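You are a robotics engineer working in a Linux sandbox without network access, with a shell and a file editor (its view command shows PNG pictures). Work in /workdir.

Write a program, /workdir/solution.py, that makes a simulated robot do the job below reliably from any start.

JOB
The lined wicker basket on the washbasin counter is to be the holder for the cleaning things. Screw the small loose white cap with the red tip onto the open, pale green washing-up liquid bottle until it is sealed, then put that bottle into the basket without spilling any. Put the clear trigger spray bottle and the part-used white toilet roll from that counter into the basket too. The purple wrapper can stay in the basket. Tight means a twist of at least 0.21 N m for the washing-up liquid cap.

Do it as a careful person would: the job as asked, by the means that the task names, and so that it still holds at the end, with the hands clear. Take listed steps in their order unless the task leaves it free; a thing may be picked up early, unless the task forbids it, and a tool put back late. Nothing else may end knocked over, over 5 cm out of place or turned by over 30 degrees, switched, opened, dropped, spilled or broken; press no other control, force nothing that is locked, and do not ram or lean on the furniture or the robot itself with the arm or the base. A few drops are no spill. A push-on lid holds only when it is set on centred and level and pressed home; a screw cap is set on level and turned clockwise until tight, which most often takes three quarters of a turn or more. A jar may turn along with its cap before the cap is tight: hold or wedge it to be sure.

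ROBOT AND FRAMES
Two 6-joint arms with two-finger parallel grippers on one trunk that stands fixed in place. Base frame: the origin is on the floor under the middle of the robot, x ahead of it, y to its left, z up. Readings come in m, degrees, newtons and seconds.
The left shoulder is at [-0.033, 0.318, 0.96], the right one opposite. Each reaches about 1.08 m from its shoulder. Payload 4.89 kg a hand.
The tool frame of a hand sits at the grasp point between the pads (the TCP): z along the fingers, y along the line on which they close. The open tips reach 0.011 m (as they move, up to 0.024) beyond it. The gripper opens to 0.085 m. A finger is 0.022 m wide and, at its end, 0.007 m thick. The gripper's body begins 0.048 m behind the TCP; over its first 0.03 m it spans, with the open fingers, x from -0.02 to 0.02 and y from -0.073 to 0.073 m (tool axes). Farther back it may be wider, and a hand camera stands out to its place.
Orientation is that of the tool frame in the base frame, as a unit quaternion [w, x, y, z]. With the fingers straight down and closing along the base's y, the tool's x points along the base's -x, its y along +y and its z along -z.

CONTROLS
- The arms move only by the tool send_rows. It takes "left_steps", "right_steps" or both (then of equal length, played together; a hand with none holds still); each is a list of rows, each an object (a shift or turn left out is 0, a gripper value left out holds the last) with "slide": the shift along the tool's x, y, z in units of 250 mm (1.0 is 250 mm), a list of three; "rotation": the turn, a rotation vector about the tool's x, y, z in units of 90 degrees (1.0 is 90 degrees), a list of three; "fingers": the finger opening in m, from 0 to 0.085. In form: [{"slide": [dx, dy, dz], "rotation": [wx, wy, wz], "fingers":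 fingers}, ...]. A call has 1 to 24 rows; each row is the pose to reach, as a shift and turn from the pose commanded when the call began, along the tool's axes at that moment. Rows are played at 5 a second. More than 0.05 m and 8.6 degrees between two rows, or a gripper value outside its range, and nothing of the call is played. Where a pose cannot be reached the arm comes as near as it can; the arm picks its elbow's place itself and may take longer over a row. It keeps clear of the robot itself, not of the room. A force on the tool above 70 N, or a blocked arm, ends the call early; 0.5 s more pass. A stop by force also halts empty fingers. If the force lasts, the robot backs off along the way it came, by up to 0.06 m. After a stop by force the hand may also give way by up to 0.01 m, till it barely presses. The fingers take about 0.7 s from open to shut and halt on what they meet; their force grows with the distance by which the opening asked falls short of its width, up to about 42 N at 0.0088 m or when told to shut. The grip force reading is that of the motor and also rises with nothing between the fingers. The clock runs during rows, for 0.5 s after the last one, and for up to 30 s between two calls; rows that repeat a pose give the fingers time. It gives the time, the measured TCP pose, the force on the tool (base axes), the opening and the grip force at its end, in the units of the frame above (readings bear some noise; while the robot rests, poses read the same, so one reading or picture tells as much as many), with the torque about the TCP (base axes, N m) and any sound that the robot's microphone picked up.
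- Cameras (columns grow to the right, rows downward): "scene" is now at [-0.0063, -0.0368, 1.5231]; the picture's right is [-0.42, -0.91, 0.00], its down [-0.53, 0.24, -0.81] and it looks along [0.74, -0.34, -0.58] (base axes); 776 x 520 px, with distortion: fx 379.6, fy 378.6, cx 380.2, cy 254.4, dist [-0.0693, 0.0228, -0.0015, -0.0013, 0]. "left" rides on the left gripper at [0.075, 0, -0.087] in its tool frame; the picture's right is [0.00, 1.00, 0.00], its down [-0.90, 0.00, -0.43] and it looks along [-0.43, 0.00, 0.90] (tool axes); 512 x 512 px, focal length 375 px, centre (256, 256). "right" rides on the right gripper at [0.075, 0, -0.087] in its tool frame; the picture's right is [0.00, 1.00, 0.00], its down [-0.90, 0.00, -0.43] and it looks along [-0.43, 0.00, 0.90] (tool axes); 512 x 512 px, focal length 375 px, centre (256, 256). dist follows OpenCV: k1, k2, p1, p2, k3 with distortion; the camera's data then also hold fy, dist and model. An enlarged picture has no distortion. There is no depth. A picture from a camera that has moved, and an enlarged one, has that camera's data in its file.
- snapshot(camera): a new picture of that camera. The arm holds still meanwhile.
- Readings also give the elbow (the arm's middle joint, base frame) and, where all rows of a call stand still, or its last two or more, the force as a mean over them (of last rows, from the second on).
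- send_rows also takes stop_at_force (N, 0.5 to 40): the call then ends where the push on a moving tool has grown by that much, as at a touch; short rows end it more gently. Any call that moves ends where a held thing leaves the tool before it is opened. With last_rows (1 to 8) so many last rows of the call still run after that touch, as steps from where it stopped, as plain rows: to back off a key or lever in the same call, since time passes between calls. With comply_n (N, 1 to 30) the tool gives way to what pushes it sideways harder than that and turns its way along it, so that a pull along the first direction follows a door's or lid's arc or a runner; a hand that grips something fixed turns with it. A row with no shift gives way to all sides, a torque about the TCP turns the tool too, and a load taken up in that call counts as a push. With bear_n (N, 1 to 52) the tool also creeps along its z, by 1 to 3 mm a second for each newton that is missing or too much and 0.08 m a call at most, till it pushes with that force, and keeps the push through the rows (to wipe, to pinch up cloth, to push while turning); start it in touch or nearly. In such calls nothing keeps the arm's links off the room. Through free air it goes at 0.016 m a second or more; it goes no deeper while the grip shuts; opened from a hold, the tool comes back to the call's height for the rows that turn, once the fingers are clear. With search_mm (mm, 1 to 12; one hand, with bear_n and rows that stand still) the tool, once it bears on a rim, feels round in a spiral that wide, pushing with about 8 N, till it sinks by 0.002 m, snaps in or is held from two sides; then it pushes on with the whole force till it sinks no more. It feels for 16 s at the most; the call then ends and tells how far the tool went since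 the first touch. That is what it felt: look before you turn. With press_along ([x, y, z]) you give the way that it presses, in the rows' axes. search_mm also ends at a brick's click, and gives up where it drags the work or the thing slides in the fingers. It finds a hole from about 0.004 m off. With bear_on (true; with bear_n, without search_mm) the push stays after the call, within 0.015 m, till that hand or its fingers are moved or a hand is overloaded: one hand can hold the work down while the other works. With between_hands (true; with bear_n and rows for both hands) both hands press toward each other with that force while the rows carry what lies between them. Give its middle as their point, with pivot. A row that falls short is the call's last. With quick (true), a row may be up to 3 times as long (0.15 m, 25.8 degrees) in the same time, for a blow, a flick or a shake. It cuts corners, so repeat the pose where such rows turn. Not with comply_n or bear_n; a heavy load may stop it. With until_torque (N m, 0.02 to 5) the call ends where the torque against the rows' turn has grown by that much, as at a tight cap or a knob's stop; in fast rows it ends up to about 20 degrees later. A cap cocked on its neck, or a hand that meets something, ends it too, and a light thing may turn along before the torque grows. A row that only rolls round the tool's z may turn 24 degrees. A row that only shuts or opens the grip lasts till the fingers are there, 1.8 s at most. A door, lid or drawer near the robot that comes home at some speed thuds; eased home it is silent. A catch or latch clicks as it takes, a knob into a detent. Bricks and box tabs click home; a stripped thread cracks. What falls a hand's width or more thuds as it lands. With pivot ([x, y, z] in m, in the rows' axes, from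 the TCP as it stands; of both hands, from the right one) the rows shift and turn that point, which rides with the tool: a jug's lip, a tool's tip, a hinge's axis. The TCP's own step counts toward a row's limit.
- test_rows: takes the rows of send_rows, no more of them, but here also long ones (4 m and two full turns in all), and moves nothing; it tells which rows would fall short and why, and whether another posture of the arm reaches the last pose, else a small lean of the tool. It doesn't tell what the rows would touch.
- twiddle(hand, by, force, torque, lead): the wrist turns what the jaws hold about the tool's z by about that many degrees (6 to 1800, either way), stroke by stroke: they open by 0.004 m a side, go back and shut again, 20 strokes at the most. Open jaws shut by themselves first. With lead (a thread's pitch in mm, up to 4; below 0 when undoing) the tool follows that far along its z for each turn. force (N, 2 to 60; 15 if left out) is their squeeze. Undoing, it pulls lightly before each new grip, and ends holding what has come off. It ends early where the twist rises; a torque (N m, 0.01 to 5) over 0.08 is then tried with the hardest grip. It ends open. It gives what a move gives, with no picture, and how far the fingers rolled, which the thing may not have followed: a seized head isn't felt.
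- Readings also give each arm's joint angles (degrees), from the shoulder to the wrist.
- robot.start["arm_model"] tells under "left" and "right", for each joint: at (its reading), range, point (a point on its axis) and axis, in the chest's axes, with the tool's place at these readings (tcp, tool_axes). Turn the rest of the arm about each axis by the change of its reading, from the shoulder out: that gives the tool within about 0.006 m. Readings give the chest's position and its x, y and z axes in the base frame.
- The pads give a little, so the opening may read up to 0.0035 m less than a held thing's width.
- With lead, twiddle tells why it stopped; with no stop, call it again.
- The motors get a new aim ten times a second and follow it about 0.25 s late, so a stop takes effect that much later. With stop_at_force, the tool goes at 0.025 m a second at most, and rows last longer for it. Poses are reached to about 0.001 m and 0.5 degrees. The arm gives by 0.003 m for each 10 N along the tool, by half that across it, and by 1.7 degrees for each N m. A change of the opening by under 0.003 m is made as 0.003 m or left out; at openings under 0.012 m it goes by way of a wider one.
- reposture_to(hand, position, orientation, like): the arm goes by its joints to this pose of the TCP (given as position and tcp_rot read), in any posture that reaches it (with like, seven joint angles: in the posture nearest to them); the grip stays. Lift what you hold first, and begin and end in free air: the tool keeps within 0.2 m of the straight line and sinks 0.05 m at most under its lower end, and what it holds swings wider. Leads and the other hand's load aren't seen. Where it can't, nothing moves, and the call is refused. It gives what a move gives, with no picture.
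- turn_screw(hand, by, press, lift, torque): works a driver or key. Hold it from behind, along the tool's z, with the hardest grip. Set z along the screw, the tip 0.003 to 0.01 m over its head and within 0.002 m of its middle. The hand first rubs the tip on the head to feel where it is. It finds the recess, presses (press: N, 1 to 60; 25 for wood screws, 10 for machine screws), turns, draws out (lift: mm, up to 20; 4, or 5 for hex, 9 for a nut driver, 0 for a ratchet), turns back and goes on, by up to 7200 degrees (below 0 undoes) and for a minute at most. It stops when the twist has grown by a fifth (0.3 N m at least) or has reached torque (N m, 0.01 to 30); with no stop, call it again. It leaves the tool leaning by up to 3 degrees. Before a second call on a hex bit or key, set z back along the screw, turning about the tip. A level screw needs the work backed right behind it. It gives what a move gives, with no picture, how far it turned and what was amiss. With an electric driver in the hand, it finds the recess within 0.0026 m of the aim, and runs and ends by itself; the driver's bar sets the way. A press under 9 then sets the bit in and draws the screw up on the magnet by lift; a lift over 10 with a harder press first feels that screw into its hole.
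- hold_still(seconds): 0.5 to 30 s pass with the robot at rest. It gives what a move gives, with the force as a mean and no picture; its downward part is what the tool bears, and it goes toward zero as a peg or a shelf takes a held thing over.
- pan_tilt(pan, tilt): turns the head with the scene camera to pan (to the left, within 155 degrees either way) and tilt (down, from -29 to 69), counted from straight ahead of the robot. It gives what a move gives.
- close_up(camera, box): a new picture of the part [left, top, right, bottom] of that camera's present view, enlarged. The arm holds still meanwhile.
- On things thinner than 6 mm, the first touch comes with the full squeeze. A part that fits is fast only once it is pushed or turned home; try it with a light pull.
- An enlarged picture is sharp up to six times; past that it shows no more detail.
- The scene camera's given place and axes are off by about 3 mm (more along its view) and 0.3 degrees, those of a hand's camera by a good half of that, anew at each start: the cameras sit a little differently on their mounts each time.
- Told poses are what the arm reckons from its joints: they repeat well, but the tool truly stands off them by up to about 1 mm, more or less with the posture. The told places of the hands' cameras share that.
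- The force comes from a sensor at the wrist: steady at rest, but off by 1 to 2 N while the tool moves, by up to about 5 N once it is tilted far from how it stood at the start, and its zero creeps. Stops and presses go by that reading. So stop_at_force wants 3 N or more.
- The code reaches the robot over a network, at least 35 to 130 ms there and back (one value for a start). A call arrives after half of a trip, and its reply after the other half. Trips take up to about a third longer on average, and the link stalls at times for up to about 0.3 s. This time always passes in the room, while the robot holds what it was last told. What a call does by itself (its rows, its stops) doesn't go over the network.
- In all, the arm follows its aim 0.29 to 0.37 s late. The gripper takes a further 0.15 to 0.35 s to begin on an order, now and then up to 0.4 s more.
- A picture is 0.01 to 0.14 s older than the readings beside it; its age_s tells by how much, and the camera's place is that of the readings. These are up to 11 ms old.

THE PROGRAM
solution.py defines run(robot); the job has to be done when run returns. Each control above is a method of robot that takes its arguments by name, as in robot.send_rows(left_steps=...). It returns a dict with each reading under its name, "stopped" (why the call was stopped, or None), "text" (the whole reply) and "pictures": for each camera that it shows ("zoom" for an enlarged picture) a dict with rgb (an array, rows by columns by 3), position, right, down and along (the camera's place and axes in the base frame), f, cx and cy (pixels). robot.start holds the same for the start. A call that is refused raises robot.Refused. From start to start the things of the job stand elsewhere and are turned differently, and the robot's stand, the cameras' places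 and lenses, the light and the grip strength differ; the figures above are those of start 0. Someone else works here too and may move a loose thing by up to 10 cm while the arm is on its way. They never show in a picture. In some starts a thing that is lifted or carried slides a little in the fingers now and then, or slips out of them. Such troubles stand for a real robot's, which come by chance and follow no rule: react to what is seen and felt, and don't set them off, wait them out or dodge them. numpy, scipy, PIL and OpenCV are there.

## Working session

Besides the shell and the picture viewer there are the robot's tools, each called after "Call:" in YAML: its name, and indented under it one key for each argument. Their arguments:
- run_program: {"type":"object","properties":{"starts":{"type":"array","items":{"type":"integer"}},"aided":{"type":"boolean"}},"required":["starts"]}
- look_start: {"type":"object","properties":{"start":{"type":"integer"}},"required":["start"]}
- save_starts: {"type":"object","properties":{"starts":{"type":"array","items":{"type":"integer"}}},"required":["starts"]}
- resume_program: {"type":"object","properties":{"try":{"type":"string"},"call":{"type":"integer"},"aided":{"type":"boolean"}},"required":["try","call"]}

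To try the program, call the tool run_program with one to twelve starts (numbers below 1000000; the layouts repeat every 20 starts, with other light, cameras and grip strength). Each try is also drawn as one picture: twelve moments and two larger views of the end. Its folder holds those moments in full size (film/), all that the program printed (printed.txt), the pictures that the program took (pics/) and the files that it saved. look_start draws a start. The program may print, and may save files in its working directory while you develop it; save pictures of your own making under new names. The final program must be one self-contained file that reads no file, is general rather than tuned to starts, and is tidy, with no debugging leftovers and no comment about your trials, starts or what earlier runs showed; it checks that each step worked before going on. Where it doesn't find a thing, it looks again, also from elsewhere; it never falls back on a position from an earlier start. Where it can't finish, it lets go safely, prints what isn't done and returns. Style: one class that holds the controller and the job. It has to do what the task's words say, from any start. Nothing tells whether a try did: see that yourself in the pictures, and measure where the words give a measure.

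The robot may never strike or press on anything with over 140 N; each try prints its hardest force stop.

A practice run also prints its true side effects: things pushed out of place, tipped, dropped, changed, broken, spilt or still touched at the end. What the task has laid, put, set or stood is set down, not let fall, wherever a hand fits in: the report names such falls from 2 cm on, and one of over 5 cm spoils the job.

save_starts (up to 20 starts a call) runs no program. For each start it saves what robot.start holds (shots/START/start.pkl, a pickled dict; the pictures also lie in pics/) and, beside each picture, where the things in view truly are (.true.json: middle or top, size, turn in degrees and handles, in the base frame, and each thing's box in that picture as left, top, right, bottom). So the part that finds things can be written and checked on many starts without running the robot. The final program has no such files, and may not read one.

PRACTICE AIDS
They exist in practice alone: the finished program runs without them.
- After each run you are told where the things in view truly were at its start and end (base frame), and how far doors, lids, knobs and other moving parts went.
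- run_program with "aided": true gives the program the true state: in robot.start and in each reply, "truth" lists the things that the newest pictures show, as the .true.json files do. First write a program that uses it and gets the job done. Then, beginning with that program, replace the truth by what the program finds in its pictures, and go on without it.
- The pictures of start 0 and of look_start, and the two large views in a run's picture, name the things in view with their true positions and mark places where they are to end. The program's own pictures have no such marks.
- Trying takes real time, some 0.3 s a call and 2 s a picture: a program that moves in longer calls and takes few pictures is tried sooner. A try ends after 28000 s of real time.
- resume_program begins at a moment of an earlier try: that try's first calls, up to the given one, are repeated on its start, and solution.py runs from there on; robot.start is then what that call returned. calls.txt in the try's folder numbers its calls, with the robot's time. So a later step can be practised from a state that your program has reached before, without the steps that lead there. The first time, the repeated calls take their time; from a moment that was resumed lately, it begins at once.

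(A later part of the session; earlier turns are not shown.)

Call:
run_program:
  starts: [200,205]
  aided: true

```text
start 200: the program ran to its end; ended at 277 s after 126 calls; force stops 0; side effects: dish soap/cap is still touched; picture: runs/022_start200/film.png
truly, at the start (base frame, m): washing-up liquid bottle middle [0.816, -0.377, 0.944], turned -130.0 degrees; lined wicker basket middle [0.707, -0.226, 0.948], turned 180.0 degrees; glass cleaner spray middle [0.768, -0.481, 0.978], turned 5.0 degrees; part-used toilet roll middle [0.667, -0.372, 0.896], turned -179.0 degrees; red spray trigger middle [0.729, -0.484, 1.068], turned to -0.0 degrees (shut 0.0, open 22.0); dark teal towel middle [0.494, 0.342, 1.288], its own corners [[0.611, 0.316, 0.894], [0.387, 0.372, 0.885], [0.362, 0.341, 1.284], [0.593, 0.292, 1.274]], 7% lying open; heater cord middle [0.304, -0.848, 1.34]
truly, at the end (base frame, m): washing-up liquid bottle middle [0.755, -0.19, 1.17], turned -13.0 degrees; lined wicker basket middle [0.707, -0.226, 0.948], turned 180.0 degrees; glass cleaner spray middle [0.768, -0.481, 0.978], turned 5.0 degrees; part-used toilet roll middle [0.667, -0.372, 0.896], turned -179.0 degrees; washing-up liquid cap middle [0.755, -0.19, 1.273], turned 87.0 degrees; purple toilet roll pack middle [0.707, -0.229, 0.928]; dark teal towel middle [0.494, 0.342, 1.288], its own corners [[0.611, 0.316, 0.894], [0.387, 0.372, 0.885], [0.362, 0.341, 1.284], [0.593, 0.292, 1.274]], 7% lying open
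truly, parts that move: red spray trigger turns from 0 (shut) to 22 (open) degrees: -0 at the start, -0 to -0 on the way, -0 at the end; blue tap lever turns from 0 (shut) to 90 (open) degrees: 0 at the start, 0 to 0 on the way, 0 at the end; hot tap knob turns from 0 (shut) to 90 (open) degrees: 0 at the start, 0 to 0 on the way, 0 at the end; hand soap pump slides from 0 (shut) to 12 (open) mm: -0 at the start, -0 to -0 on the way, -0 at the end
  taps 3 [ 0.0003 -0.0008 -0.0099] [ 0.8163 -0.3775  1.0572 49.7984  0.1039]
Trouble: the hand was held up on its way (stopped in row 24 (right hand): the arm was blocked; the commanded pose is now the measured one) 203.7 [  0.745  -0.196   1.282 -65.436  19.887]
Trouble: the basket is no longer where it was 277.1 [ 0.754 -0.195  1.279 77.418 19.887]
Trouble: there is no clear way for the hand 277.1 [ 0.754 -0.195  1.279 77.418 19.887]
Trouble: there is no clear way for the hand 277.1 [ 0.754 -0.195  1.279 77.418 19.887]
Trouble: there is no clear way for the hand 277.1 [ 0.754 -0.195  1.279 77.418 19.887]
Trouble: there is no clear way for the hand 277.1 [ 0.754 -0.195  1.279 77.418 19.887]
Trouble: there is no clear way for the hand 277.1 [ 0.754 -0.195  1.279 77.418 19.887]
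Trouble: there is no clear way for the hand 277.1 [ 0.754 -0.195  1.279 77.418 19.887]
Trouble: there is no clear way for the hand 277.1 [ 0.754 -0.195  1.279 77.418 19.887]
Not done: the bottle is not in the basket; the spray is not in the basket; the roll is not in the basket

start 205: the program ran to its end; ended at 257 s after 130 calls; force stops 0; side effects: dish soap/cap is still touched; picture: runs/022_start205/film.png
truly, at the start (base frame, m): washing-up liquid bottle middle [0.817, -0.377, 0.944], turned -130.0 degrees; lined wicker basket middle [0.707, -0.226, 0.948], turned -180.0 degrees; glass cleaner spray middle [0.758, -0.443, 0.978], turned -166.0 degrees; part-used toilet roll middle [0.626, -0.375, 0.896], turned 96.0 degrees; dark teal towel middle [0.494, 0.342, 1.288], its own corners [[0.611, 0.316, 0.894], [0.387, 0.371, 0.885], [0.361, 0.341, 1.284], [0.593, 0.293, 1.274]], 7% lying open; heater cord middle [0.304, -0.848, 1.34]
truly, at the end (base frame, m): washing-up liquid bottle middle [0.754, -0.191, 1.171], turned -2.0 degrees; lined wicker basket middle [0.707, -0.226, 0.948], turned -180.0 degrees; glass cleaner spray middle [0.758, -0.443, 0.978], turned -166.0 degrees; part-used toilet roll middle [0.626, -0.375, 0.896], turned 96.0 degrees; washing-up liquid cap middle [0.754, -0.192, 1.274], turned -168.0 degrees; red spray trigger middle [0.796, -0.433, 1.068], turned to -0.0 degrees (shut 0.0, open 22.0); purple toilet roll pack middle [0.707, -0.228, 0.928]; dark teal towel middle [0.494, 0.342, 1.288], its own corners [[0.611, 0.316, 0.894], [0.387, 0.371, 0.885], [0.361, 0.341, 1.284], [0.593, 0.293, 1.274]], 7% lying open
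truly, parts that move: red spray trigger turns from 0 (shut) to 22 (open) degrees: -0 at the start, -0 to -0 on the way, -0 at the end; blue tap lever turns from 0 (shut) to 90 (open) degrees: 0 at the start, 0 to 0 on the way, 0 at the end; hot tap knob turns from 0 (shut) to 90 (open) degrees: 0 at the start, 0 to 0 on the way, 0 at the end; hand soap pump slides from 0 (shut) to 12 (open) mm: -0 at the start, -0 to -0 on the way, -0 at the end
  taps 18 [-0.0031  0.0004 -0.0099] [  0.8152  -0.3761   1.0569 109.9504  -0.0561]
Trouble: the basket is no longer where it was 257.4 [ 0.752 -0.197  1.279 57.033 20.054]
Trouble: there is no clear way for the hand 257.4 [ 0.752 -0.197  1.279 57.033 20.054]
Trouble: there is no clear way for the hand 257.4 [ 0.752 -0.197  1.279 57.033 20.054]
Trouble: there is no clear way for the hand 257.4 [ 0.752 -0.197  1.279 57.033 20.054]
Trouble: there is no clear way for the hand 257.4 [ 0.752 -0.197  1.279 57.033 20.054]
Trouble: there is no clear way for the hand 257.4 [ 0.752 -0.197  1.279 57.033 20.054]
Trouble: there is no clear way for the hand 257.4 [ 0.752 -0.197  1.279 57.033 20.054]
Trouble: there is no clear way for the hand 257.4 [ 0.752 -0.197  1.279 57.033 20.054]
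Trouble: there is no clear way for the hand 257.4 [ 0.752 -0.197  1.279 57.033 20.054]
Not done: the bottle is not in the basket; the spray is not in the basket; the roll is not in the basket
```

```bash
cd /workdir; wc -l src/*.py; cat src/a_head.py src/a2_vision.py
```

```text
  167 src/a2_vision.py
  226 src/a_head.py
   79 src/b_motion.py
  192 src/c_plan.py
   22 src/d_aided.py
   77 src/d_see.py
  248 src/e_job.py
   93 src/z_dev.py
 1104 total
"""Seals the washing-up liquid bottle and stows it, the spray bottle and the toilet roll in the basket.

The right hand does the work and its camera does the seeing.  A pose of that hand is
(x, y, z, heading, lean): the fingers lean from straight down toward the heading, in degrees.
The place of an upright thing is (x, y, z of its foot, yaw).
"""
import functools
import itertools

import cv2
import numpy as np
from scipy.sparse.csgraph import shortest_path
from scipy.spatial import cKDTree
from scipy.spatial.transform import Rotation

# The built-in furniture, as boxes (x from, x to, y from, y to, z from, z to).
COUNTER = 0.848
FURNITURE = np.array([
    (0.572, 1.2, -1.2, 0.0, 0.0, 0.828),        # cabinet; finger tips may come down to its top
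    (0.897, 1.2, -1.2, 0.6, 0.0, 2.5),          # back wall
    (0.560, 1.2, -0.078, 0.6, 0.0, 2.5),        # left wall and door frame
    (0.250, 1.2, -1.2, -0.80, 0.0, 2.5),        # right wall and pull cord
    (0.730, 1.2, -1.2, -0.508, 0.0, 0.912),     # basin
    (0.680, 1.2, -1.2, -0.520, 0.0, 0.912),
    (0.640, 1.2, -1.2, -0.545, 0.0, 0.912),
    (0.585, 1.2, -1.2, -0.590, 0.0, 0.912),
    (0.710, 1.2, -1.2, -0.640, 0.0, 1.30),      # taps
    (0.750, 1.2, -1.2, 0.0, 1.57, 2.5),         # wall rack
    (0.100, 0.42, -0.03, 0.6, 1.0, 1.7),        # the parked left hand
])

# Each thing is a list of parts; a part is a squareness (2 is an ellipse) and a stack of
# rings (height, centre along x, half length, half width), in the thing's own axes.
SHAPES = {
    "cap": [
        (2, [(0, 0, .0126, .0126), (.0155, 0, .0126, .0126), (.024, 0, .0065, .0065), (.031, 0, .0065, .0065)]),
        (2, [(.032, 0, .0095, .0095), (.035, 0, .0095, .0095), (.039, 0, .0035, .0035), (.039, 0, 0, 0)]),
    ],
    "bottle": [
        (2, [(0, 0, .034, .0215), (.08, 0, .035, .0225), (.152, 0, .029, .019), (.167, 0, .023, .016),
             (.179, 0, .0097, .0097), (.1925, 0, .0097, .0097)]),
    ],
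    "spray": [
        (2.4, [(0, .007, .04, .023), (.018, .008, .044, .0275), (.097, .008, .045, .027), (.127, .013, .038, .024),
               (.148, .016, .028, .02), (.167, .012, .02, .016), (.198, .004, .014, .014)]),
        (2, [(.199, .004, .0155, .016), (.209, .004, .016, .016), (.239, .001, .025, .011)]),
        (2.6, [(.239, -.005, .034, .01), (.242, -.004, .042, .0145), (.25, -.005, .041, .0145),
               (.259, -.012, .03, .011), (.262, -.021, .012, .007), (.262, -.021, 0, 0)]),
        (4, [(.241, -.047, .005, .008), (.255, -.047, .005, .008), (.258, -.046, .003, .003),
             (.264, -.034, .007, .003)]),
        (2, [(.204, -.046, .002, .004), (.22, -.036, .005, .006), (.236, -.031, .007, .005)]),
    ],
    "roll": [
        (2, [(0, 0, .034, .034), (.097, 0, .034, .034), (.097, 0, .0215, .0215)]),
    ],
    "basket": [
        (8, [(0, 0, .105, .081), (.161, 0, .118, .094), (.162, 0, .119, .098), (.195, 0, .122, .097),
             (.203, 0, .112, .093), (.191, 0, .103, .079), (.011, 0, .093, .071)]),
    ],
}
NECK_TOP = 0.1925       # of the open bottle, above its foot
CAP_SET = 0.182         # foot of the cap when it is set on the neck
CAP_HOME = 0.1795       # and when it is screwed home
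BASKET_FLOOR = 0.011
OVER_RIM = 0.215        # lift from the basket's floor that clears its rim
SHAPES["capped bottle"] = SHAPES["bottle"] + [
    (squareness, [(z + CAP_HOME, x, a, b) for z, x, a, b in rings]) for squareness, rings in SHAPES["cap"]]

# How each shape is held: the point between the pads (along x, height), how far the finger
# tips go past it, the thing's width there and the opening for getting round it.
HOLDS = {
    "cap": (0, .009, .007, .025, .045),
    "bottle": (0, .1875, .005, .0194, .036),
    "capped bottle": (0, CAP_HOME + .009, .007, .025, .04),
    "spray": (.004, .248, .012, .029, .05),
    "roll": (0, .091, .006, .068, .082),
}
SQUEEZE = {"cap": .025, "bottle": .005, "capped bottle": .025, "spray": .029, "roll": .009}

# Where each thing goes in the basket (along it, across it, height) and how it may be turned there.
# The bottles stand side by side at the far end, which leaves the near end open for the hand with the roll.
BERTHS = {
    "bottle": ((.047, .038, .011), (0, 180, -10, 10, 170, 190)),
    "spray": ((.04, -.034, .011), (180, 8)),
    "roll": ((-.049, 0, .018), (0,)),
}

STOWAGE = ("bottle", "spray", "roll")

ARM_BASE = np.array([0.06, -0.42, 0.96])
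CAMERA = np.array([0.075, 0.0, -0.087])     # in the tool frame
CAMERA_TILT = 25.46                         # between its view and the fingers
UP = np.array([0.0, 0.0, 1.0, 0.0, 0.0])

PARKED = np.array([0.3, 0.07, 1.15, 0, 0])  # pose of the left hand while it waits
MEETING = np.array([0.59, -0.36, 1.09, -45])    # place where the left hand holds the bottle for the last twist

AMPLE, SNUG, TIGHT = 0.025, 0.01, 0.002     # room that is plenty, wanted on the way, needed at a grasp
STAND_OFF = 0.05                            # from here the hand comes straight onto a thing
LIFT = 0.02                                 # first lift of a thing, to feel that it comes along
SKIM = 0.005                                # height at which a thing is slid over the counter
REGRIP = 0.034                              # opening between two strokes on the cap
RELEASE = 0.009                             # how much wider than a thing the fingers open to leave it
TWIST = 0.3                                 # N m; the cap is tight from 0.21 on


def wrap(angle, period=360):
    return (angle + period / 2) % period - period / 2


def spin(yaw):
    c, s = np.cos(np.radians(yaw)), np.sin(np.radians(yaw))
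    return np.array([[c, -s, 0], [s, c, 0], [0, 0, 1]])


def tool_axes(poses):
    """The rotation matrices of one pose or of many."""
    heading, lean = np.radians(poses[..., 3]), np.radians(poses[..., 4])
    y = np.stack([-np.sin(heading), np.cos(heading), 0 * heading], -1)
    z = np.stack([np.sin(lean) * np.cos(heading), np.sin(lean) * np.sin(heading), -np.cos(lean)], -1)
    return np.stack([np.cross(y, z), y, z], -1)


def backed(poses, distance):
    """Poses drawn back along the fingers."""
    poses = np.array(poses, float)
    poses[..., :3] -= distance * tool_axes(poses)[..., 2]
    return poses


def between(start, end, step, turn):
    """Poses from start to end, both included, at most step metres and turn degrees apart."""
    change = end - start
    count = max(np.linalg.norm(change[:3]) / step, np.linalg.norm(change[3:]) / turn, 1)
    return np.linspace(start, end, int(np.ceil(count)) + 1)


def outline(part, around):
    """The rings of a part as points, indexed by ring, then by the way round it."""
    squareness, rings = part
    angle = np.linspace(0, 2 * np.pi, around, endpoint=False)
    c, s = np.cos(angle), np.sin(angle)
    scale = (np.abs(c) ** squareness + np.abs(s) ** squareness) ** (-1 / squareness)
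    return np.array([np.stack([x + a * c * scale, b * s * scale, z + 0 * c], -1) for z, x, a, b in rings])


@functools.lru_cache(None)
def skin(shape, spacing):
    """Points all over the surface of a shape."""
    points = []
    for part in SHAPES[shape]:
        rings = outline(part, max(8, int(7 * max(ring[2] for ring in part[1]) / spacing)))
        for low, high in zip(rings, rings[1:]):
            count = int(np.linalg.norm(high - low, axis=1).max() / spacing) + 1
            points.append(np.linspace(low, high, count, endpoint=False).reshape(-1, 3))
        points.append(rings[-1])
    return np.vstack(points)


def finger_reach(opening):
    """How far the finger tips stand out past the TCP."""
    return np.sqrt(0.0572 ** 2 - (0.0371 - (0.085 - opening) / 2) ** 2) - 0.0325


def hold_pose(shape, place, heading, lean):
    """The pose in which the hand holds a shape that stands at a place."""
    along, height, past, width, _ = HOLDS[shape]
    return backed(np.r_[place[:3] + spin(place[3]) @ (along, 0, height), heading, lean], finger_reach(width) - past)


def carried(place, grasp, places):
    """The poses that bring a thing, taken in its place at a grasp, to other places."""
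    offset = (grasp[:3] - place[:3]) @ spin(place[3])
    return np.array([np.r_[new[:3] + spin(new[3]) @ offset, wrap(grasp[3] + new[3] - place[3]), grasp[4]]
                     for new in places])


def merit(poses, room):
    """Room counts until there is enough of it; then the plainer pose is the better."""
    return room.clip(None, 0.015) - 3e-5 * np.abs(poses[:, 4]) - 1e-5 * np.abs(poses[:, 3])


def hand_balls(opening):
    """The gripper and its camera as balls (x, y, z, radius) in the tool frame."""
    tip, half = finger_reach(opening), opening / 2
    swing = np.radians(46 * (0.085 - opening) / 0.085 - 7)
    knuckle = (half + .0257, tip - .051)
    joint = (.0306 + .0317 * np.cos(swing), .0317 * np.sin(swing) - .0836)
    links = [((half + .0035, tip - .0035), (half + .0035, tip - .034), .0035, (-.0075, 0, .0075)),
             ((half + .008, tip - .03), knuckle, .007, (-.0065, .0065)),
             (knuckle, joint, .007, (-.0065, .0065)),
             (joint, (.0306, -.0836), .008, (-.0065, .0065)),
             ((half + .008, tip - .048), (.0127, -.0775), .007, (-.013, .013))]
    balls = [(x, side * y, z, radius) for start, end, radius, rows in links
             for y, z in np.linspace(start, end, 5) for x in rows for side in (-1, 1)]
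    balls += [(.025 * np.cos(a), .025 * np.sin(a), -.094, .013) for a in np.arange(8) * np.pi / 4]
    balls += [(0, 0, -.068, .02)] + [(0, 0, z, .04) for z in np.linspace(-.125, -.25, 6)]
    balls += [(-.042, y, z, .013) for y in (-.004, .004) for z in (-.086, -.113)]
    balls += [(.082 + x, y, z - .096, .009) for x in (-.009, .009) for y in (-.007, .007) for z in (-.013, .013)]
    balls += [(x, 0, -.115, .01) for x in (.045, .06)]
    return np.array(balls)


def arm_balls(poses):
    """The wrist and forearm as balls for each pose, and whether the arm can take that pose."""
    axes = tool_axes(poses)
    along = axes[:, :, 2]
    wrist = poses[:, :3] - 0.242 * along - ARM_BASE
    pan = np.arctan2(wrist[:, 1], wrist[:, 0]) - np.arcsin(0.134 / np.hypot(*wrist[:, :2].T).clip(0.14))
    out = np.stack([np.cos(pan), np.sin(pan), 0 * pan], -1)
    side = np.cross((0, 0, 1), out)
    link = np.cross(along, side)
    link /= np.linalg.norm(link, axis=1, keepdims=True)
    knee = wrist - 0.1 * link
    radial, height = (knee * out).sum(1), knee[:, 2]
    span = np.hypot(radial, height)
    rise = np.arctan2(height, radial) + np.arccos(((span ** 2 + 0.425 ** 2 - 0.392 ** 2) / (0.85 * span)).clip(-1, 1))
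    elbow = 0.425 * (np.cos(rise)[:, None] * out + np.outer(np.sin(rise), (0, 0, 1))) + 0.007 * side
    fore = knee - 0.127 * side
    centres = np.concatenate([np.linspace(wrist + 0.1 * (wrist - knee), knee, 4), np.linspace(knee, fore, 4)[1:],
                              np.linspace(fore, elbow, 10)]).swapaxes(0, 1) + ARM_BASE
    radii = np.r_[np.full(7, 0.046), np.full(10, 0.054)]
    able = (span < 0.806) & (span > 0.25) & (np.abs(poses[:, 3]) < 180) & (-(link * axes[:, :, 0]).sum(1) > -0.97)
    return centres, radii, able


def ring(radius, height, count=8):
    return [(radius * np.cos(a), radius * np.sin(a), height) for a in np.arange(count) * 2 * np.pi / count]


# Points of each shape that show a certain colour.
MARKS = {
    "cap": {"red": ring(.004, .035), "pale": ring(.004, .012, 4)},
    "bottle": {"green": [(x, 0, z) for x in (-.02, 0, .02) for z in (.115, .135, .155)] + [(0, 0, .172), (0, 0, .185)]},
    "capped bottle": {"red": ring(.004, CAP_HOME + .035), "pale": ring(.004, CAP_HOME + .012, 4)},
    "spray": {"red": [(-.048, y, z) for y in (-.006, .006) for z in (.243, .252)]
              + [(-.044, 0, .26), (-.036, 0, .263), (-.032, 0, .229), (-.036, 0, .22), (-.041, 0, .211)],
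              "pale": [(x, 0, .248) for x in (-.025, -.01, .005, .02, .033)] + ring(.008, .205, 4)},
    "roll": {"dark": ring(.012, .097), "pale": ring(.028, .097, 12)},
    "basket": {"dark": [(x, y, z) for x in (-.09, 0, .09) for y in (-.065, 0, .065) for z in (.02, .08)],
               "pale": outline((12, [(.197, 0, .112, .089)]), 24)[0]},
}
# The range of yaws that look different, the step in which they are tried, how far off the colours may lead,
# and how many places of fitting colour are looked into.
SEARCH = {"cap": (1, 1, .006, 3), "bottle": (180, 15, .012, 2), "capped bottle": (180, 15, .006, 3),
          "spray": (360, 12, .009, 2), "roll": (1, 1, .009, 3), "basket": (180, 6, .018, 1)}
LEAST_MATCH = {"cap": .1, "bottle": .1, "capped bottle": .1, "spray": .1, "roll": .2, "basket": .15}
CLEAR_UP_TO = {"bottle": .178, "spray": .195}       # below this height one sees through them

SPOTS = np.array([(x, y, COUNTER) for x in np.arange(0.58, 0.89, 0.006) for y in np.arange(-0.57, -0.09, 0.006)])
HEAD_BOX = [258, 150, 518, 370]                     # the part of the head's picture that holds the counter

# Poses from which the hand looks at the counter; the second lot is for when something stays hidden.
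VIEWPOINTS = [
    [(.533, -.24, 1.328, 0, 22.5), (.684, -.4, 1.282, 0, 6.5), (.605, -.292, 1.179, -22, 38.5),
     (.554, -.41, 1.137, 0, 42.5), (.592, -.508, 1.157, 27, 42.5), (.68, -.5, 1.21, 55, 30)],
    [(.643, -.495, 1.238, 15, 16.5), (.66, -.34, 1.2, 0, 0), (.606, -.25, 1.243, -30, 19.5)],
]


@functools.lru_cache(None)
def mesh_edges(shape):
    """Short edges all over a shape: their middles, their spans and the normals of the two faces at each."""
    edges = []
    for part in SHAPES[shape]:
        rings = outline(part, 144 if shape == "basket" else 40)
        rings = np.concatenate([np.linspace(low, high, int(abs(high - low).max() / 0.008) + 1, endpoint=False)
                                for low, high in zip(rings, rings[1:])] + [rings[-1:]])
        up, around = np.diff(rings, axis=0), np.roll(rings, -1, 1) - rings
        faces = np.cross(around[1:] + around[:-1], up + np.roll(up, -1, 1))
        faces /= np.linalg.norm(faces, axis=2, keepdims=True)
        ends = np.broadcast_to((0, 0, 1.0), faces[:1].shape)
        edges.append(np.stack([rings[:-1] + up / 2, up, faces, np.roll(faces, 1, 1)], 2))
        edges.append(np.stack([rings + around / 2, around, np.concatenate([-ends, faces]),
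                               np.concatenate([faces, ends])], 2))
    edges = np.concatenate([group.reshape(-1, 4, 3) for group in edges])
    return edges[np.linalg.norm(edges[:, 1], axis=1) > 1e-5].swapaxes(0, 1)


def depths(view, points):
    return (points - view["position"]) @ view["along"]


def project(view, points):
    local = (points - view["position"]) @ np.column_stack([view["right"], view["down"], view["along"]])
    return (local[..., :2] / local[..., 2:].clip(0.01) * view["f"] + (view["cx"], view["cy"])).astype(np.float32)


def sample(view, layer, points):
    """The values of a layer of a view at points that are indexed by two numbers."""
    return cv2.remap(view[layer], project(view, points) - 0.5, None, cv2.INTER_LINEAR)


def ramp(value, low, high):
    return ((value - low) / (high - low)).clip(0, 1)


def make_view(picture):
    """A picture with layers for its colours and its edges.  White is the colour of the tiles and the basin."""
    colour = cv2.GaussianBlur(picture["rgb"] + np.float32(4), None, 1)
    colour /= np.median(colour[colour[..., 2] > 0.7 * np.percentile(colour[..., 2], 98)], 0)
    red, green, blue = np.log(colour).transpose(2, 0, 1)
    across, down = (cv2.Sobel(np.sqrt(colour), cv2.CV_32F, dx, 1 - dx, scale=1 / 8) for dx in (1, 0))
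    return dict(
        picture,
        red=ramp(red - green, 0.5, 0.75) * ramp(red - blue, 0.7, 0.9) * ramp(red, -1.5, -1.1),
        green=ramp(cv2.GaussianBlur(green - 0.65 * red - 0.35 * blue, None, 2), 0.02, 0.07) * ramp(green, -1.4, -0.9),
        dark=ramp(green, -0.6, -1.1),
        pale=ramp(green, -0.8, -0.4) * ramp(np.abs(red - blue), 0.33, 0.2),
        edges=np.dstack([(a * b).mean(2) for a, b in ((across, across), (across, down), (down, down))]),
        screen=np.full(green.shape, 5, np.float32))


def screened(view, balls, red=False):
    """A view in which balls (x, y, z, radius) hide what lies behind them; red ones also claim the red there."""
    screen, depth = view["screen"].copy(), depths(view, balls[:, :3])
    centres, radii = project(view, balls[:, :3]).astype(int), view["f"] * balls[:, 3] / depth.clip(0.01)
    for i in np.argsort(-depth)[:np.sum(depth > 0.04)]:
        cv2.circle(screen, centres[i].tolist(), int(radii[i]), depth[i], -1)
    return dict(view, screen=np.minimum(screen, view["screen"]),
                red=view["red"] * (screen == view["screen"]) if red else view["red"])


def shown(view, points):
    return sample(view, "screen", points) > depths(view, points).clip(0.01)


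def colour_match(views, shape, yaw, spots):
    """How well the colours fit a shape that stands at each of the spots, from 0 to 1."""
    match = 1
    for layer, points in MARKS[shape].items():
        points = spots[:, None] + np.array(points) @ spin(yaw).T
        seen = np.array([shown(view, points) for view in views])
        values = np.array([sample(view, layer, points) for view in views])
        match = match * (seen * values).mean((0, 2)) / seen.mean((0, 2)).clip(0.35)
    return match ** (1 / len(MARKS[shape]))


def contour(view, shape, place):
    """Where a shape shows edges in a view: points from its foot, their normals in the picture, their lengths."""
    middle, span, one, other = mesh_edges(shape) @ spin(place[3]).T
    sight = view["position"] - place[:3] - middle
    front = (one * sight).sum(1) > 0, (other * sight).sum(1) > 0
    shows = (front[0] != front[1]) | (front[0] & ((one * other).sum(1) < 0.5))
    middle, span = middle[shows], span[shows]
    run = project(view, place[:3] + middle + span / 2) - project(view, place[:3] + middle - span / 2)
    length = np.linalg.norm(run, axis=1) + 1e-6
    return middle, run[:, ::-1] * (1, -1) / length[:, None], length / view["f"]


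def edge_match(views, shape, yaw, spots):
    """How well the edges fit a shape that stands at each of the spots, which lie close together."""
    total, seen, whole = 0, 0, 0
    for view in views:
        points, normals, lengths = contour(view, shape, np.r_[spots.mean(0), yaw])
        weights = lengths * shown(view, spots.mean(0) + points[None])[0]
        xx, xy, yy = sample(view, "edges", spots[:, None] + points).transpose(2, 0, 1)
        across = (xx * normals[:, 0] ** 2 + 2 * xy * normals.prod(1) + yy * normals[:, 1] ** 2).clip(0)
        across, along = np.sqrt(across), np.sqrt((xx + yy - across).clip(0))
        total = total + ((across - 1.5 * along).clip(0) / (across + 0.012)) @ weights
        seen, whole = seen + weights.sum(), whole + lengths.sum()
    return total / max(seen, 0.25 * whole)


def patch(centre, reach, count):
    """A level square grid of points."""
    steps = np.linspace(-reach, reach, count)
    return centre[:3] + np.array([(dx, dy, 0) for dx in steps for dy in steps])


def best_fit(views, shape, guesses, reach, count=13):
    """The best match near any of the guessed places: (match, place)."""
    fits = []
    for guess in guesses:
        spots = patch(guess, reach, count)
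        match = edge_match(views, shape, guess[3], spots) * (0.3 + colour_match(views, shape, guess[3], spots))
        fits.append((match.max(), np.r_[spots[match.argmax()], guess[3]]))
    return max(fits, key=lambda fit: fit[0])


def find(views, shape, spots):
    """The place of a shape that stands somewhere about the spots: (match, place)."""
    turn, step, reach, peaks = SEARCH[shape]
    guesses = []
    for yaw in range(0, turn, step):
        match = colour_match(views, shape, yaw, spots)
        for _ in range(peaks):
            guesses.append(np.r_[spots[match.argmax()], yaw])
            match[np.linalg.norm(spots - guesses[-1][:3], axis=1) < 0.03] = -1
    place = best_fit(views, shape, guesses, reach)[1]
    for turns, reach in (((-1, -0.5, 0, 0.5, 1), reach / 3), ((-0.25, 0, 0.25), 0.0012)):
        match, place = best_fit(views, shape, [place + (0, 0, 0, step * t) for t in turns], reach, 9)
    return match, place
```

```bash
cd /workdir; cat src/b_motion.py src/c_plan.py
```

```text
class CleaningThings:
    """The controller of the right hand and the job that it does."""

    def __init__(self, robot):
        self.robot = robot
        self.state = robot.start
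        self.places = {}
        self.capped = False         # the cap sits on the neck,
        self.run_down = False       # is screwed down as far as the bottle stands still for it,
        self.sealed = False         # and is tight
        self.stowed = set()
        self.held = None            # the name of a thing and the pose at which it was taken
        self.openings = {"left": 0.085, "right": 0.085}

    # ------------------------------------------------------------------ motion

    def call(self, control, **arguments):
        self.state = getattr(self.robot, control)(**arguments)
        return self.state

    def tool(self, hand="right"):
        w, x, y, z = self.state[hand + "_tcp_rot"]
        return np.array(self.state[hand + "_position"]), Rotation.from_quat((x, y, z, w)).as_matrix()

    def pose(self, hand="right"):
        position, axes = self.tool(hand)
        heading = np.degrees(np.arctan2(-axes[0, 1], axes[1, 1]))
        return np.r_[position, heading, np.degrees(np.arctan2(axes[:, 2] @ spin(heading)[:, 0], -axes[2, 2]))]

    def play(self, poses, hand="right", **options):
        """Sends the hand through poses; tells why it was stopped, if it was."""
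        for first in range(0, len(poses), 24):
            position, axes = self.tool(hand)
            rows = [{"slide": ((pose[:3] - position) @ axes / 0.25).tolist(),
                     "rotation": (Rotation.from_matrix(axes.T @ tool_axes(pose)).as_rotvec(degrees=True) / 90).tolist()}
                    for pose in poses[first:first + 24]]
            if self.call("send_rows", **{hand + "_steps": rows}, **options)["stopped"]:
                return self.state["stopped"]
        return None

    def move(self, goal, step=0.025, hand="right"):
        """Goes straight to a pose, easing in and out."""
        start = self.pose(hand)
        share = np.linspace(0, 1, len(between(start, goal, step, 5)) + 1)[1:, None]
        stopped = self.play(start + (goal - start) * share ** 2 * (3 - 2 * share), hand)
        if stopped or np.linalg.norm(self.pose(hand)[:3] - goal[:3]) > 0.006:
            raise RuntimeError(f"the hand was held up on its way ({stopped})")

    def feel(self, goal, force, step=0.005, hand="right"):
        """Creeps straight toward a pose; tells whether something stopped the hand."""
        return bool(self.play(between(self.pose(hand), goal, step, 2)[1:], hand, stop_at_force=force))

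    def grip(self, opening, hand="right"):
        """Sets the fingers; tells whether they have stopped on something."""
        self.openings[hand] = opening
        self.call("send_rows", **{hand + "_steps": [{"fingers": opening}]})
        return self.gripping(hand)

    def gripping(self, hand="right"):
        return self.state[hand + "_grip_width"] > max(self.openings[hand] + 0.0006, 0.014)

    def balls(self):
        """The hand as it is now, with what it holds."""
        balls = hand_balls(np.clip(self.state["right_grip_width"], 0, 0.085))
        if self.held:
            balls = np.vstack([balls, self.load(*self.held)])
        return balls

    def surroundings(self):
        return self.obstacles(*(self.held or ())[:1])

    def travel(self, goal):
        """Goes to a pose round all that is known to be in the way."""
        way = self.route(self.pose(), goal, self.balls(), self.surroundings())
        if way is None:
            raise RuntimeError("there is no clear way for the hand")
        for corner in way[1:]:
            self.move(corner, 0.018 if self.held else 0.028)

    # ------------------------------------------------------------------ planning

    def shape(self, name):
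        return "capped bottle" if name == "bottle" and self.capped else name

    def surface(self, name, place, spacing=0.012, above=0.0):
        """Points on a thing that stands at a place, from some height on."""
        points = skin(self.shape(name), spacing)
        return points[points[:, 2] >= above] @ spin(place[3]).T + place[:3]

    def obstacles(self, *without):
        points = [self.surface(name, place, 0.004) for name, place in self.places.items() if name not in without]
        return cKDTree(np.vstack([np.zeros(3)] + points))

    def load(self, name, grasp):
        """A thing taken at a grasp, as balls in the tool frame, less the foot that it may stand on."""
        points = self.surface(name, self.places[name], above=0.008)
        return np.column_stack([(points - grasp[:3]) @ tool_axes(grasp), np.zeros(len(points))])

    @staticmethod
    def room_at(points, radii, obstacles):
        """The free room round balls, counted up to AMPLE."""
        flat, radii = points.reshape(-1, 3), np.broadcast_to(radii, points.shape[:-1]).ravel()
        room = np.full(len(flat), np.inf)
        for box in FURNITURE:
            out = np.maximum(box[0::2] - flat, flat - box[1::2])
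            room = np.minimum(room, np.linalg.norm(out.clip(0), axis=1) + out.max(1).clip(None, 0))
        for group, radius in ((radii <= 0.02, 0.02), (radii > 0.02, 0.055)):
            near = obstacles.query(flat[group], distance_upper_bound=radius + AMPLE)[0]
            room[group] = np.minimum(room[group], near)
        return (room - radii).clip(None, AMPLE).reshape(points.shape[:-1])

    def clearance(self, poses, balls, obstacles):
        """The least room round the arm and the balls on the tool, per pose; -1 where out of reach."""
        poses = np.atleast_2d(poses)
        centres, radii, able = arm_balls(poses)
        room = np.full(len(poses), -1.0)
        if able.any():
            carried = balls[:, :3] @ tool_axes(poses[able]).swapaxes(1, 2) + poses[able, None, :3]
            room[able] = self.room_at(np.concatenate([carried, centres[able]], 1),
                                      np.r_[balls[:, 3], radii], obstacles).min(1)
        return room

    def route(self, start, goal, balls, obstacles, vias=None):
        """Corner poses of a short, roomy way from start to goal, or None."""
        if vias is None:
            vias = [backed(end, back) + rise * UP for end in (start, goal)
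                    for rise, back in ((0.06, 0), (0.14, 0), (0.215, 0), (0.28, 0), (0, 0.08))]
            vias += [np.r_[0.5, -0.38, height, end[3:]] for end in (start, goal) for height in (1.2, 1.36)]
        nodes = np.array([start, goal] + list(vias))
        room = self.clearance(nodes, balls, obstacles)
        least = min(room[0], room[1], SNUG) - 0.0015
        nodes = nodes[room >= least]
        unchecked = set(itertools.combinations(range(len(nodes)), 2))
        cost = np.zeros((len(nodes), len(nodes)))
        for i, j in unchecked:
            cost[i, j] = 0.02 + np.linalg.norm((nodes[i] - nodes[j]) * (1, 1, 1, 0.002, 0.002))
        while True:
            lengths, before = shortest_path(cost, directed=False, indices=1, return_predecessors=True)
            if np.isinf(lengths[0]):
                return None
            way = [0]
            while way[-1] != 1:
                way.append(before[way[-1]])
            fresh = unchecked & {(min(pair), max(pair)) for pair in zip(way, way[1:])}
            if not fresh:
                return nodes[way]
            unchecked -= fresh
            for i, j in fresh:
                room = self.clearance(between(nodes[i], nodes[j], 0.008, 4), balls, obstacles)
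                crowding = ((1 - room / AMPLE) ** 2).sum()
                cost[i, j] = cost[i, j] + 0.1 * crowding if room.min() >= least else 0

    def grasp_room(self, name, poses, obstacles):
        """The least room round the hand as it comes onto a thing and shuts, per pose."""
        width, opening = HOLDS[self.shape(name)][3:]
        room = self.clearance(poses, hand_balls(opening), obstacles)
        for back, gap in ((0, width), (STAND_OFF / 2, opening), (STAND_OFF, opening)):
            good = room > 0
            room[good] = np.minimum(room[good], self.clearance(backed(poses[good], back), hand_balls(gap), obstacles))
        return room

    def grasps(self, name, leans):
        """Poses in which a thing can be taken where it stands and the room that each has, best first."""
        place = self.places[name]
        headings = wrap(place[3] + np.array([0, 180])) if name == "spray" else np.arange(-160, 161, 10)
        poses = np.array([hold_pose(self.shape(name), place, heading, lean) for heading in headings for lean in leans])
        room = self.grasp_room(name, poses, self.obstacles(name))
        order = [i for i in np.argsort(-merit(poses, room)) if room[i] > TIGHT]
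        return poses[order], room[order]

    def cap_grasp(self):
        poses, room = self.grasps("cap", (0,))
        return poses[0] if len(poses) and room[0] > 0.004 else None

    def screwing_arc(self, least=0.006):
        """The first and last heading of a stroke on the cap that has the least room or more, or None."""
        headings = np.arange(160, -161, -10)
        seat = self.places["bottle"] + (0, 0, CAP_HOME - 0.003, 0)
        poses = np.array([hold_pose("cap", seat, heading, 0) for heading in headings])
        balls, obstacles = hand_balls(REGRIP), self.obstacles("bottle", "cap")
        room = np.minimum(self.clearance(poses, balls, obstacles), self.clearance(poses + 0.03 * UP, balls, obstacles))
        arcs = [(min(room[i:i + n + 1].min(), 0.012) + 6e-4 * n - 2e-6 * abs(headings[i] + headings[i + n]),
                 headings[i], headings[i + n])
                for n in range(5, 10) for i in range(len(headings) - n) if room[i:i + n + 1].min() >= least]
        return max(arcs)[1:] if arcs else None

    def free_spots(self, name):
        """Places on the counter where a thing would stand clear of the others, nearest first."""
        here, obstacles = self.places[name], self.obstacles(name)
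        spots = [np.array([x, y, COUNTER, here[3]]) for x in np.arange(0.615, 0.87, 0.015)
                 for y in np.arange(-0.51, -0.1, 0.015)]
        for spot in sorted(spots, key=lambda spot: np.linalg.norm(spot[:2] - here[:2])):
            if not self.in_basket(spot[:3]) and self.room_at(self.surface(name, spot), 0, obstacles).min() > 0.012:
                yield spot

    def slide_plan(self, name, grasps, spot, least):
        """A grasp and a way to slide a thing just above the counter to a spot, or None."""
        obstacles, (poses, room) = self.obstacles(name), grasps
        shift = np.r_[spot[:2] - self.places[name][:2], 0, 0, 0]
        room = np.minimum(room, self.grasp_room(name, poses + shift, obstacles))
        for i in [i for i in np.argsort(-merit(poses, room)) if room[i] >= least][:3]:
            start = poses[i] + SKIM * UP
            vias = [start + share * shift + (dx, dy, 0, 0, 0) for share in (0.2, 0.8)
                    for dx in (-0.025, 0, 0.025) for dy in (-0.025, 0, 0.025)]
            balls = np.vstack([hand_balls(HOLDS[self.shape(name)][3]), self.load(name, poses[i])])
            way = self.route(start, start + shift, balls, obstacles, vias)
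            if way is not None:
                return name, poses[i], way
        return None

    def rearrangement(self, name, ready, least):
        """A plan to slide a thing to where ready() holds, or None."""
        here = self.places[name]
        poses, room = self.grasps(name, (0, 10, 20, 30, 45))
        grasps, tries = (poses[room >= least], room[room >= least]), 0
        for spot in self.free_spots(name) if len(grasps[0]) else ():
            self.places[name] = spot
            helps = ready()
            self.places[name] = here
            if helps:
                plan, tries = self.slide_plan(name, grasps, spot, least), tries + 1
                if plan or tries == 8:
                    return plan
        return None

    def berths(self, name):
        """Places in the basket for a thing, each with the room round it."""
        basket, obstacles = self.places["basket"], self.obstacles(name)
        middle, yaws = BERTHS[name]
        offsets = sorted(itertools.product((0, -.004, .004), (0, -.004, .004), (0,)), key=np.linalg.norm)
        places, rooms = [], []
        for yaw in basket[3] + np.array(yaws):
            centre = basket[:3] - spin(yaw) @ (SHAPES[name][0][1][0][1], 0, 0)
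            spots = [np.r_[centre + spin(basket[3]) @ np.add(middle, offset), yaw] for offset in offsets]
            room = np.array([self.room_at(self.surface(name, spot, above=0.012), 0, obstacles).min() for spot in spots])
            if name == "roll":
                places += [spot + (0, 0, 0, turn) for spot in spots for turn in range(0, 360, 4)]
                rooms += list(np.repeat(room, 90))
            else:
                best = np.argmax(room.clip(None, 0.007))
                places.append(spots[best])
                rooms.append(room[best])
        return np.array(places), np.array(rooms)

    def delivery(self, name, grasp, berths, obstacles):
        """The best pose for setting a thing that was taken at a grasp into a berth, and its room."""
        places, room = berths
        poses = carried(self.places[name], grasp, places)
        room = np.where(arm_balls(poses + (OVER_RIM + 0.015) * UP)[2], room + 0.006, -1)
        balls = hand_balls(HOLDS[self.shape(name)][3] + RELEASE)
        for rise in (0, 0.025, 0.05, OVER_RIM):
            good = room > 0
            room[good] = np.minimum(room[good], self.clearance(poses[good] + rise * UP, balls, obstacles))
        best = np.argmax(room - 1e-5 * np.abs(poses[:, 3]))
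        return poses[best], room[best]

    def stow_grasp(self, name):
        """The grasp that leaves most room on the counter and in the basket, with a way between, or None."""
        poses, room = self.grasps(name, (-10, -5, 0, 10) if name == "roll" else (0, 10, 20, 30, 40, 50))
        berths, obstacles = self.berths(name), self.obstacles(name)
        best, choice, tried = 0, None, set()
        for pose, worth in zip(poses, merit(poses, room)):
            if worth > best and (name != "roll" or pose[4] not in tried) and arm_balls(pose[None] + 0.24 * UP)[2]:
                tried.add(pose[4])
                goal, there = self.delivery(name, pose, berths, obstacles)
                if there > best + 0.0005:
                    balls = np.vstack([hand_balls(HOLDS[self.shape(name)][3]), self.load(name, pose)])
                    if self.route(pose + LIFT * UP, goal + OVER_RIM * UP, balls, obstacles) is not None:
                        best, choice = min(worth, there), pose
        return choice
```

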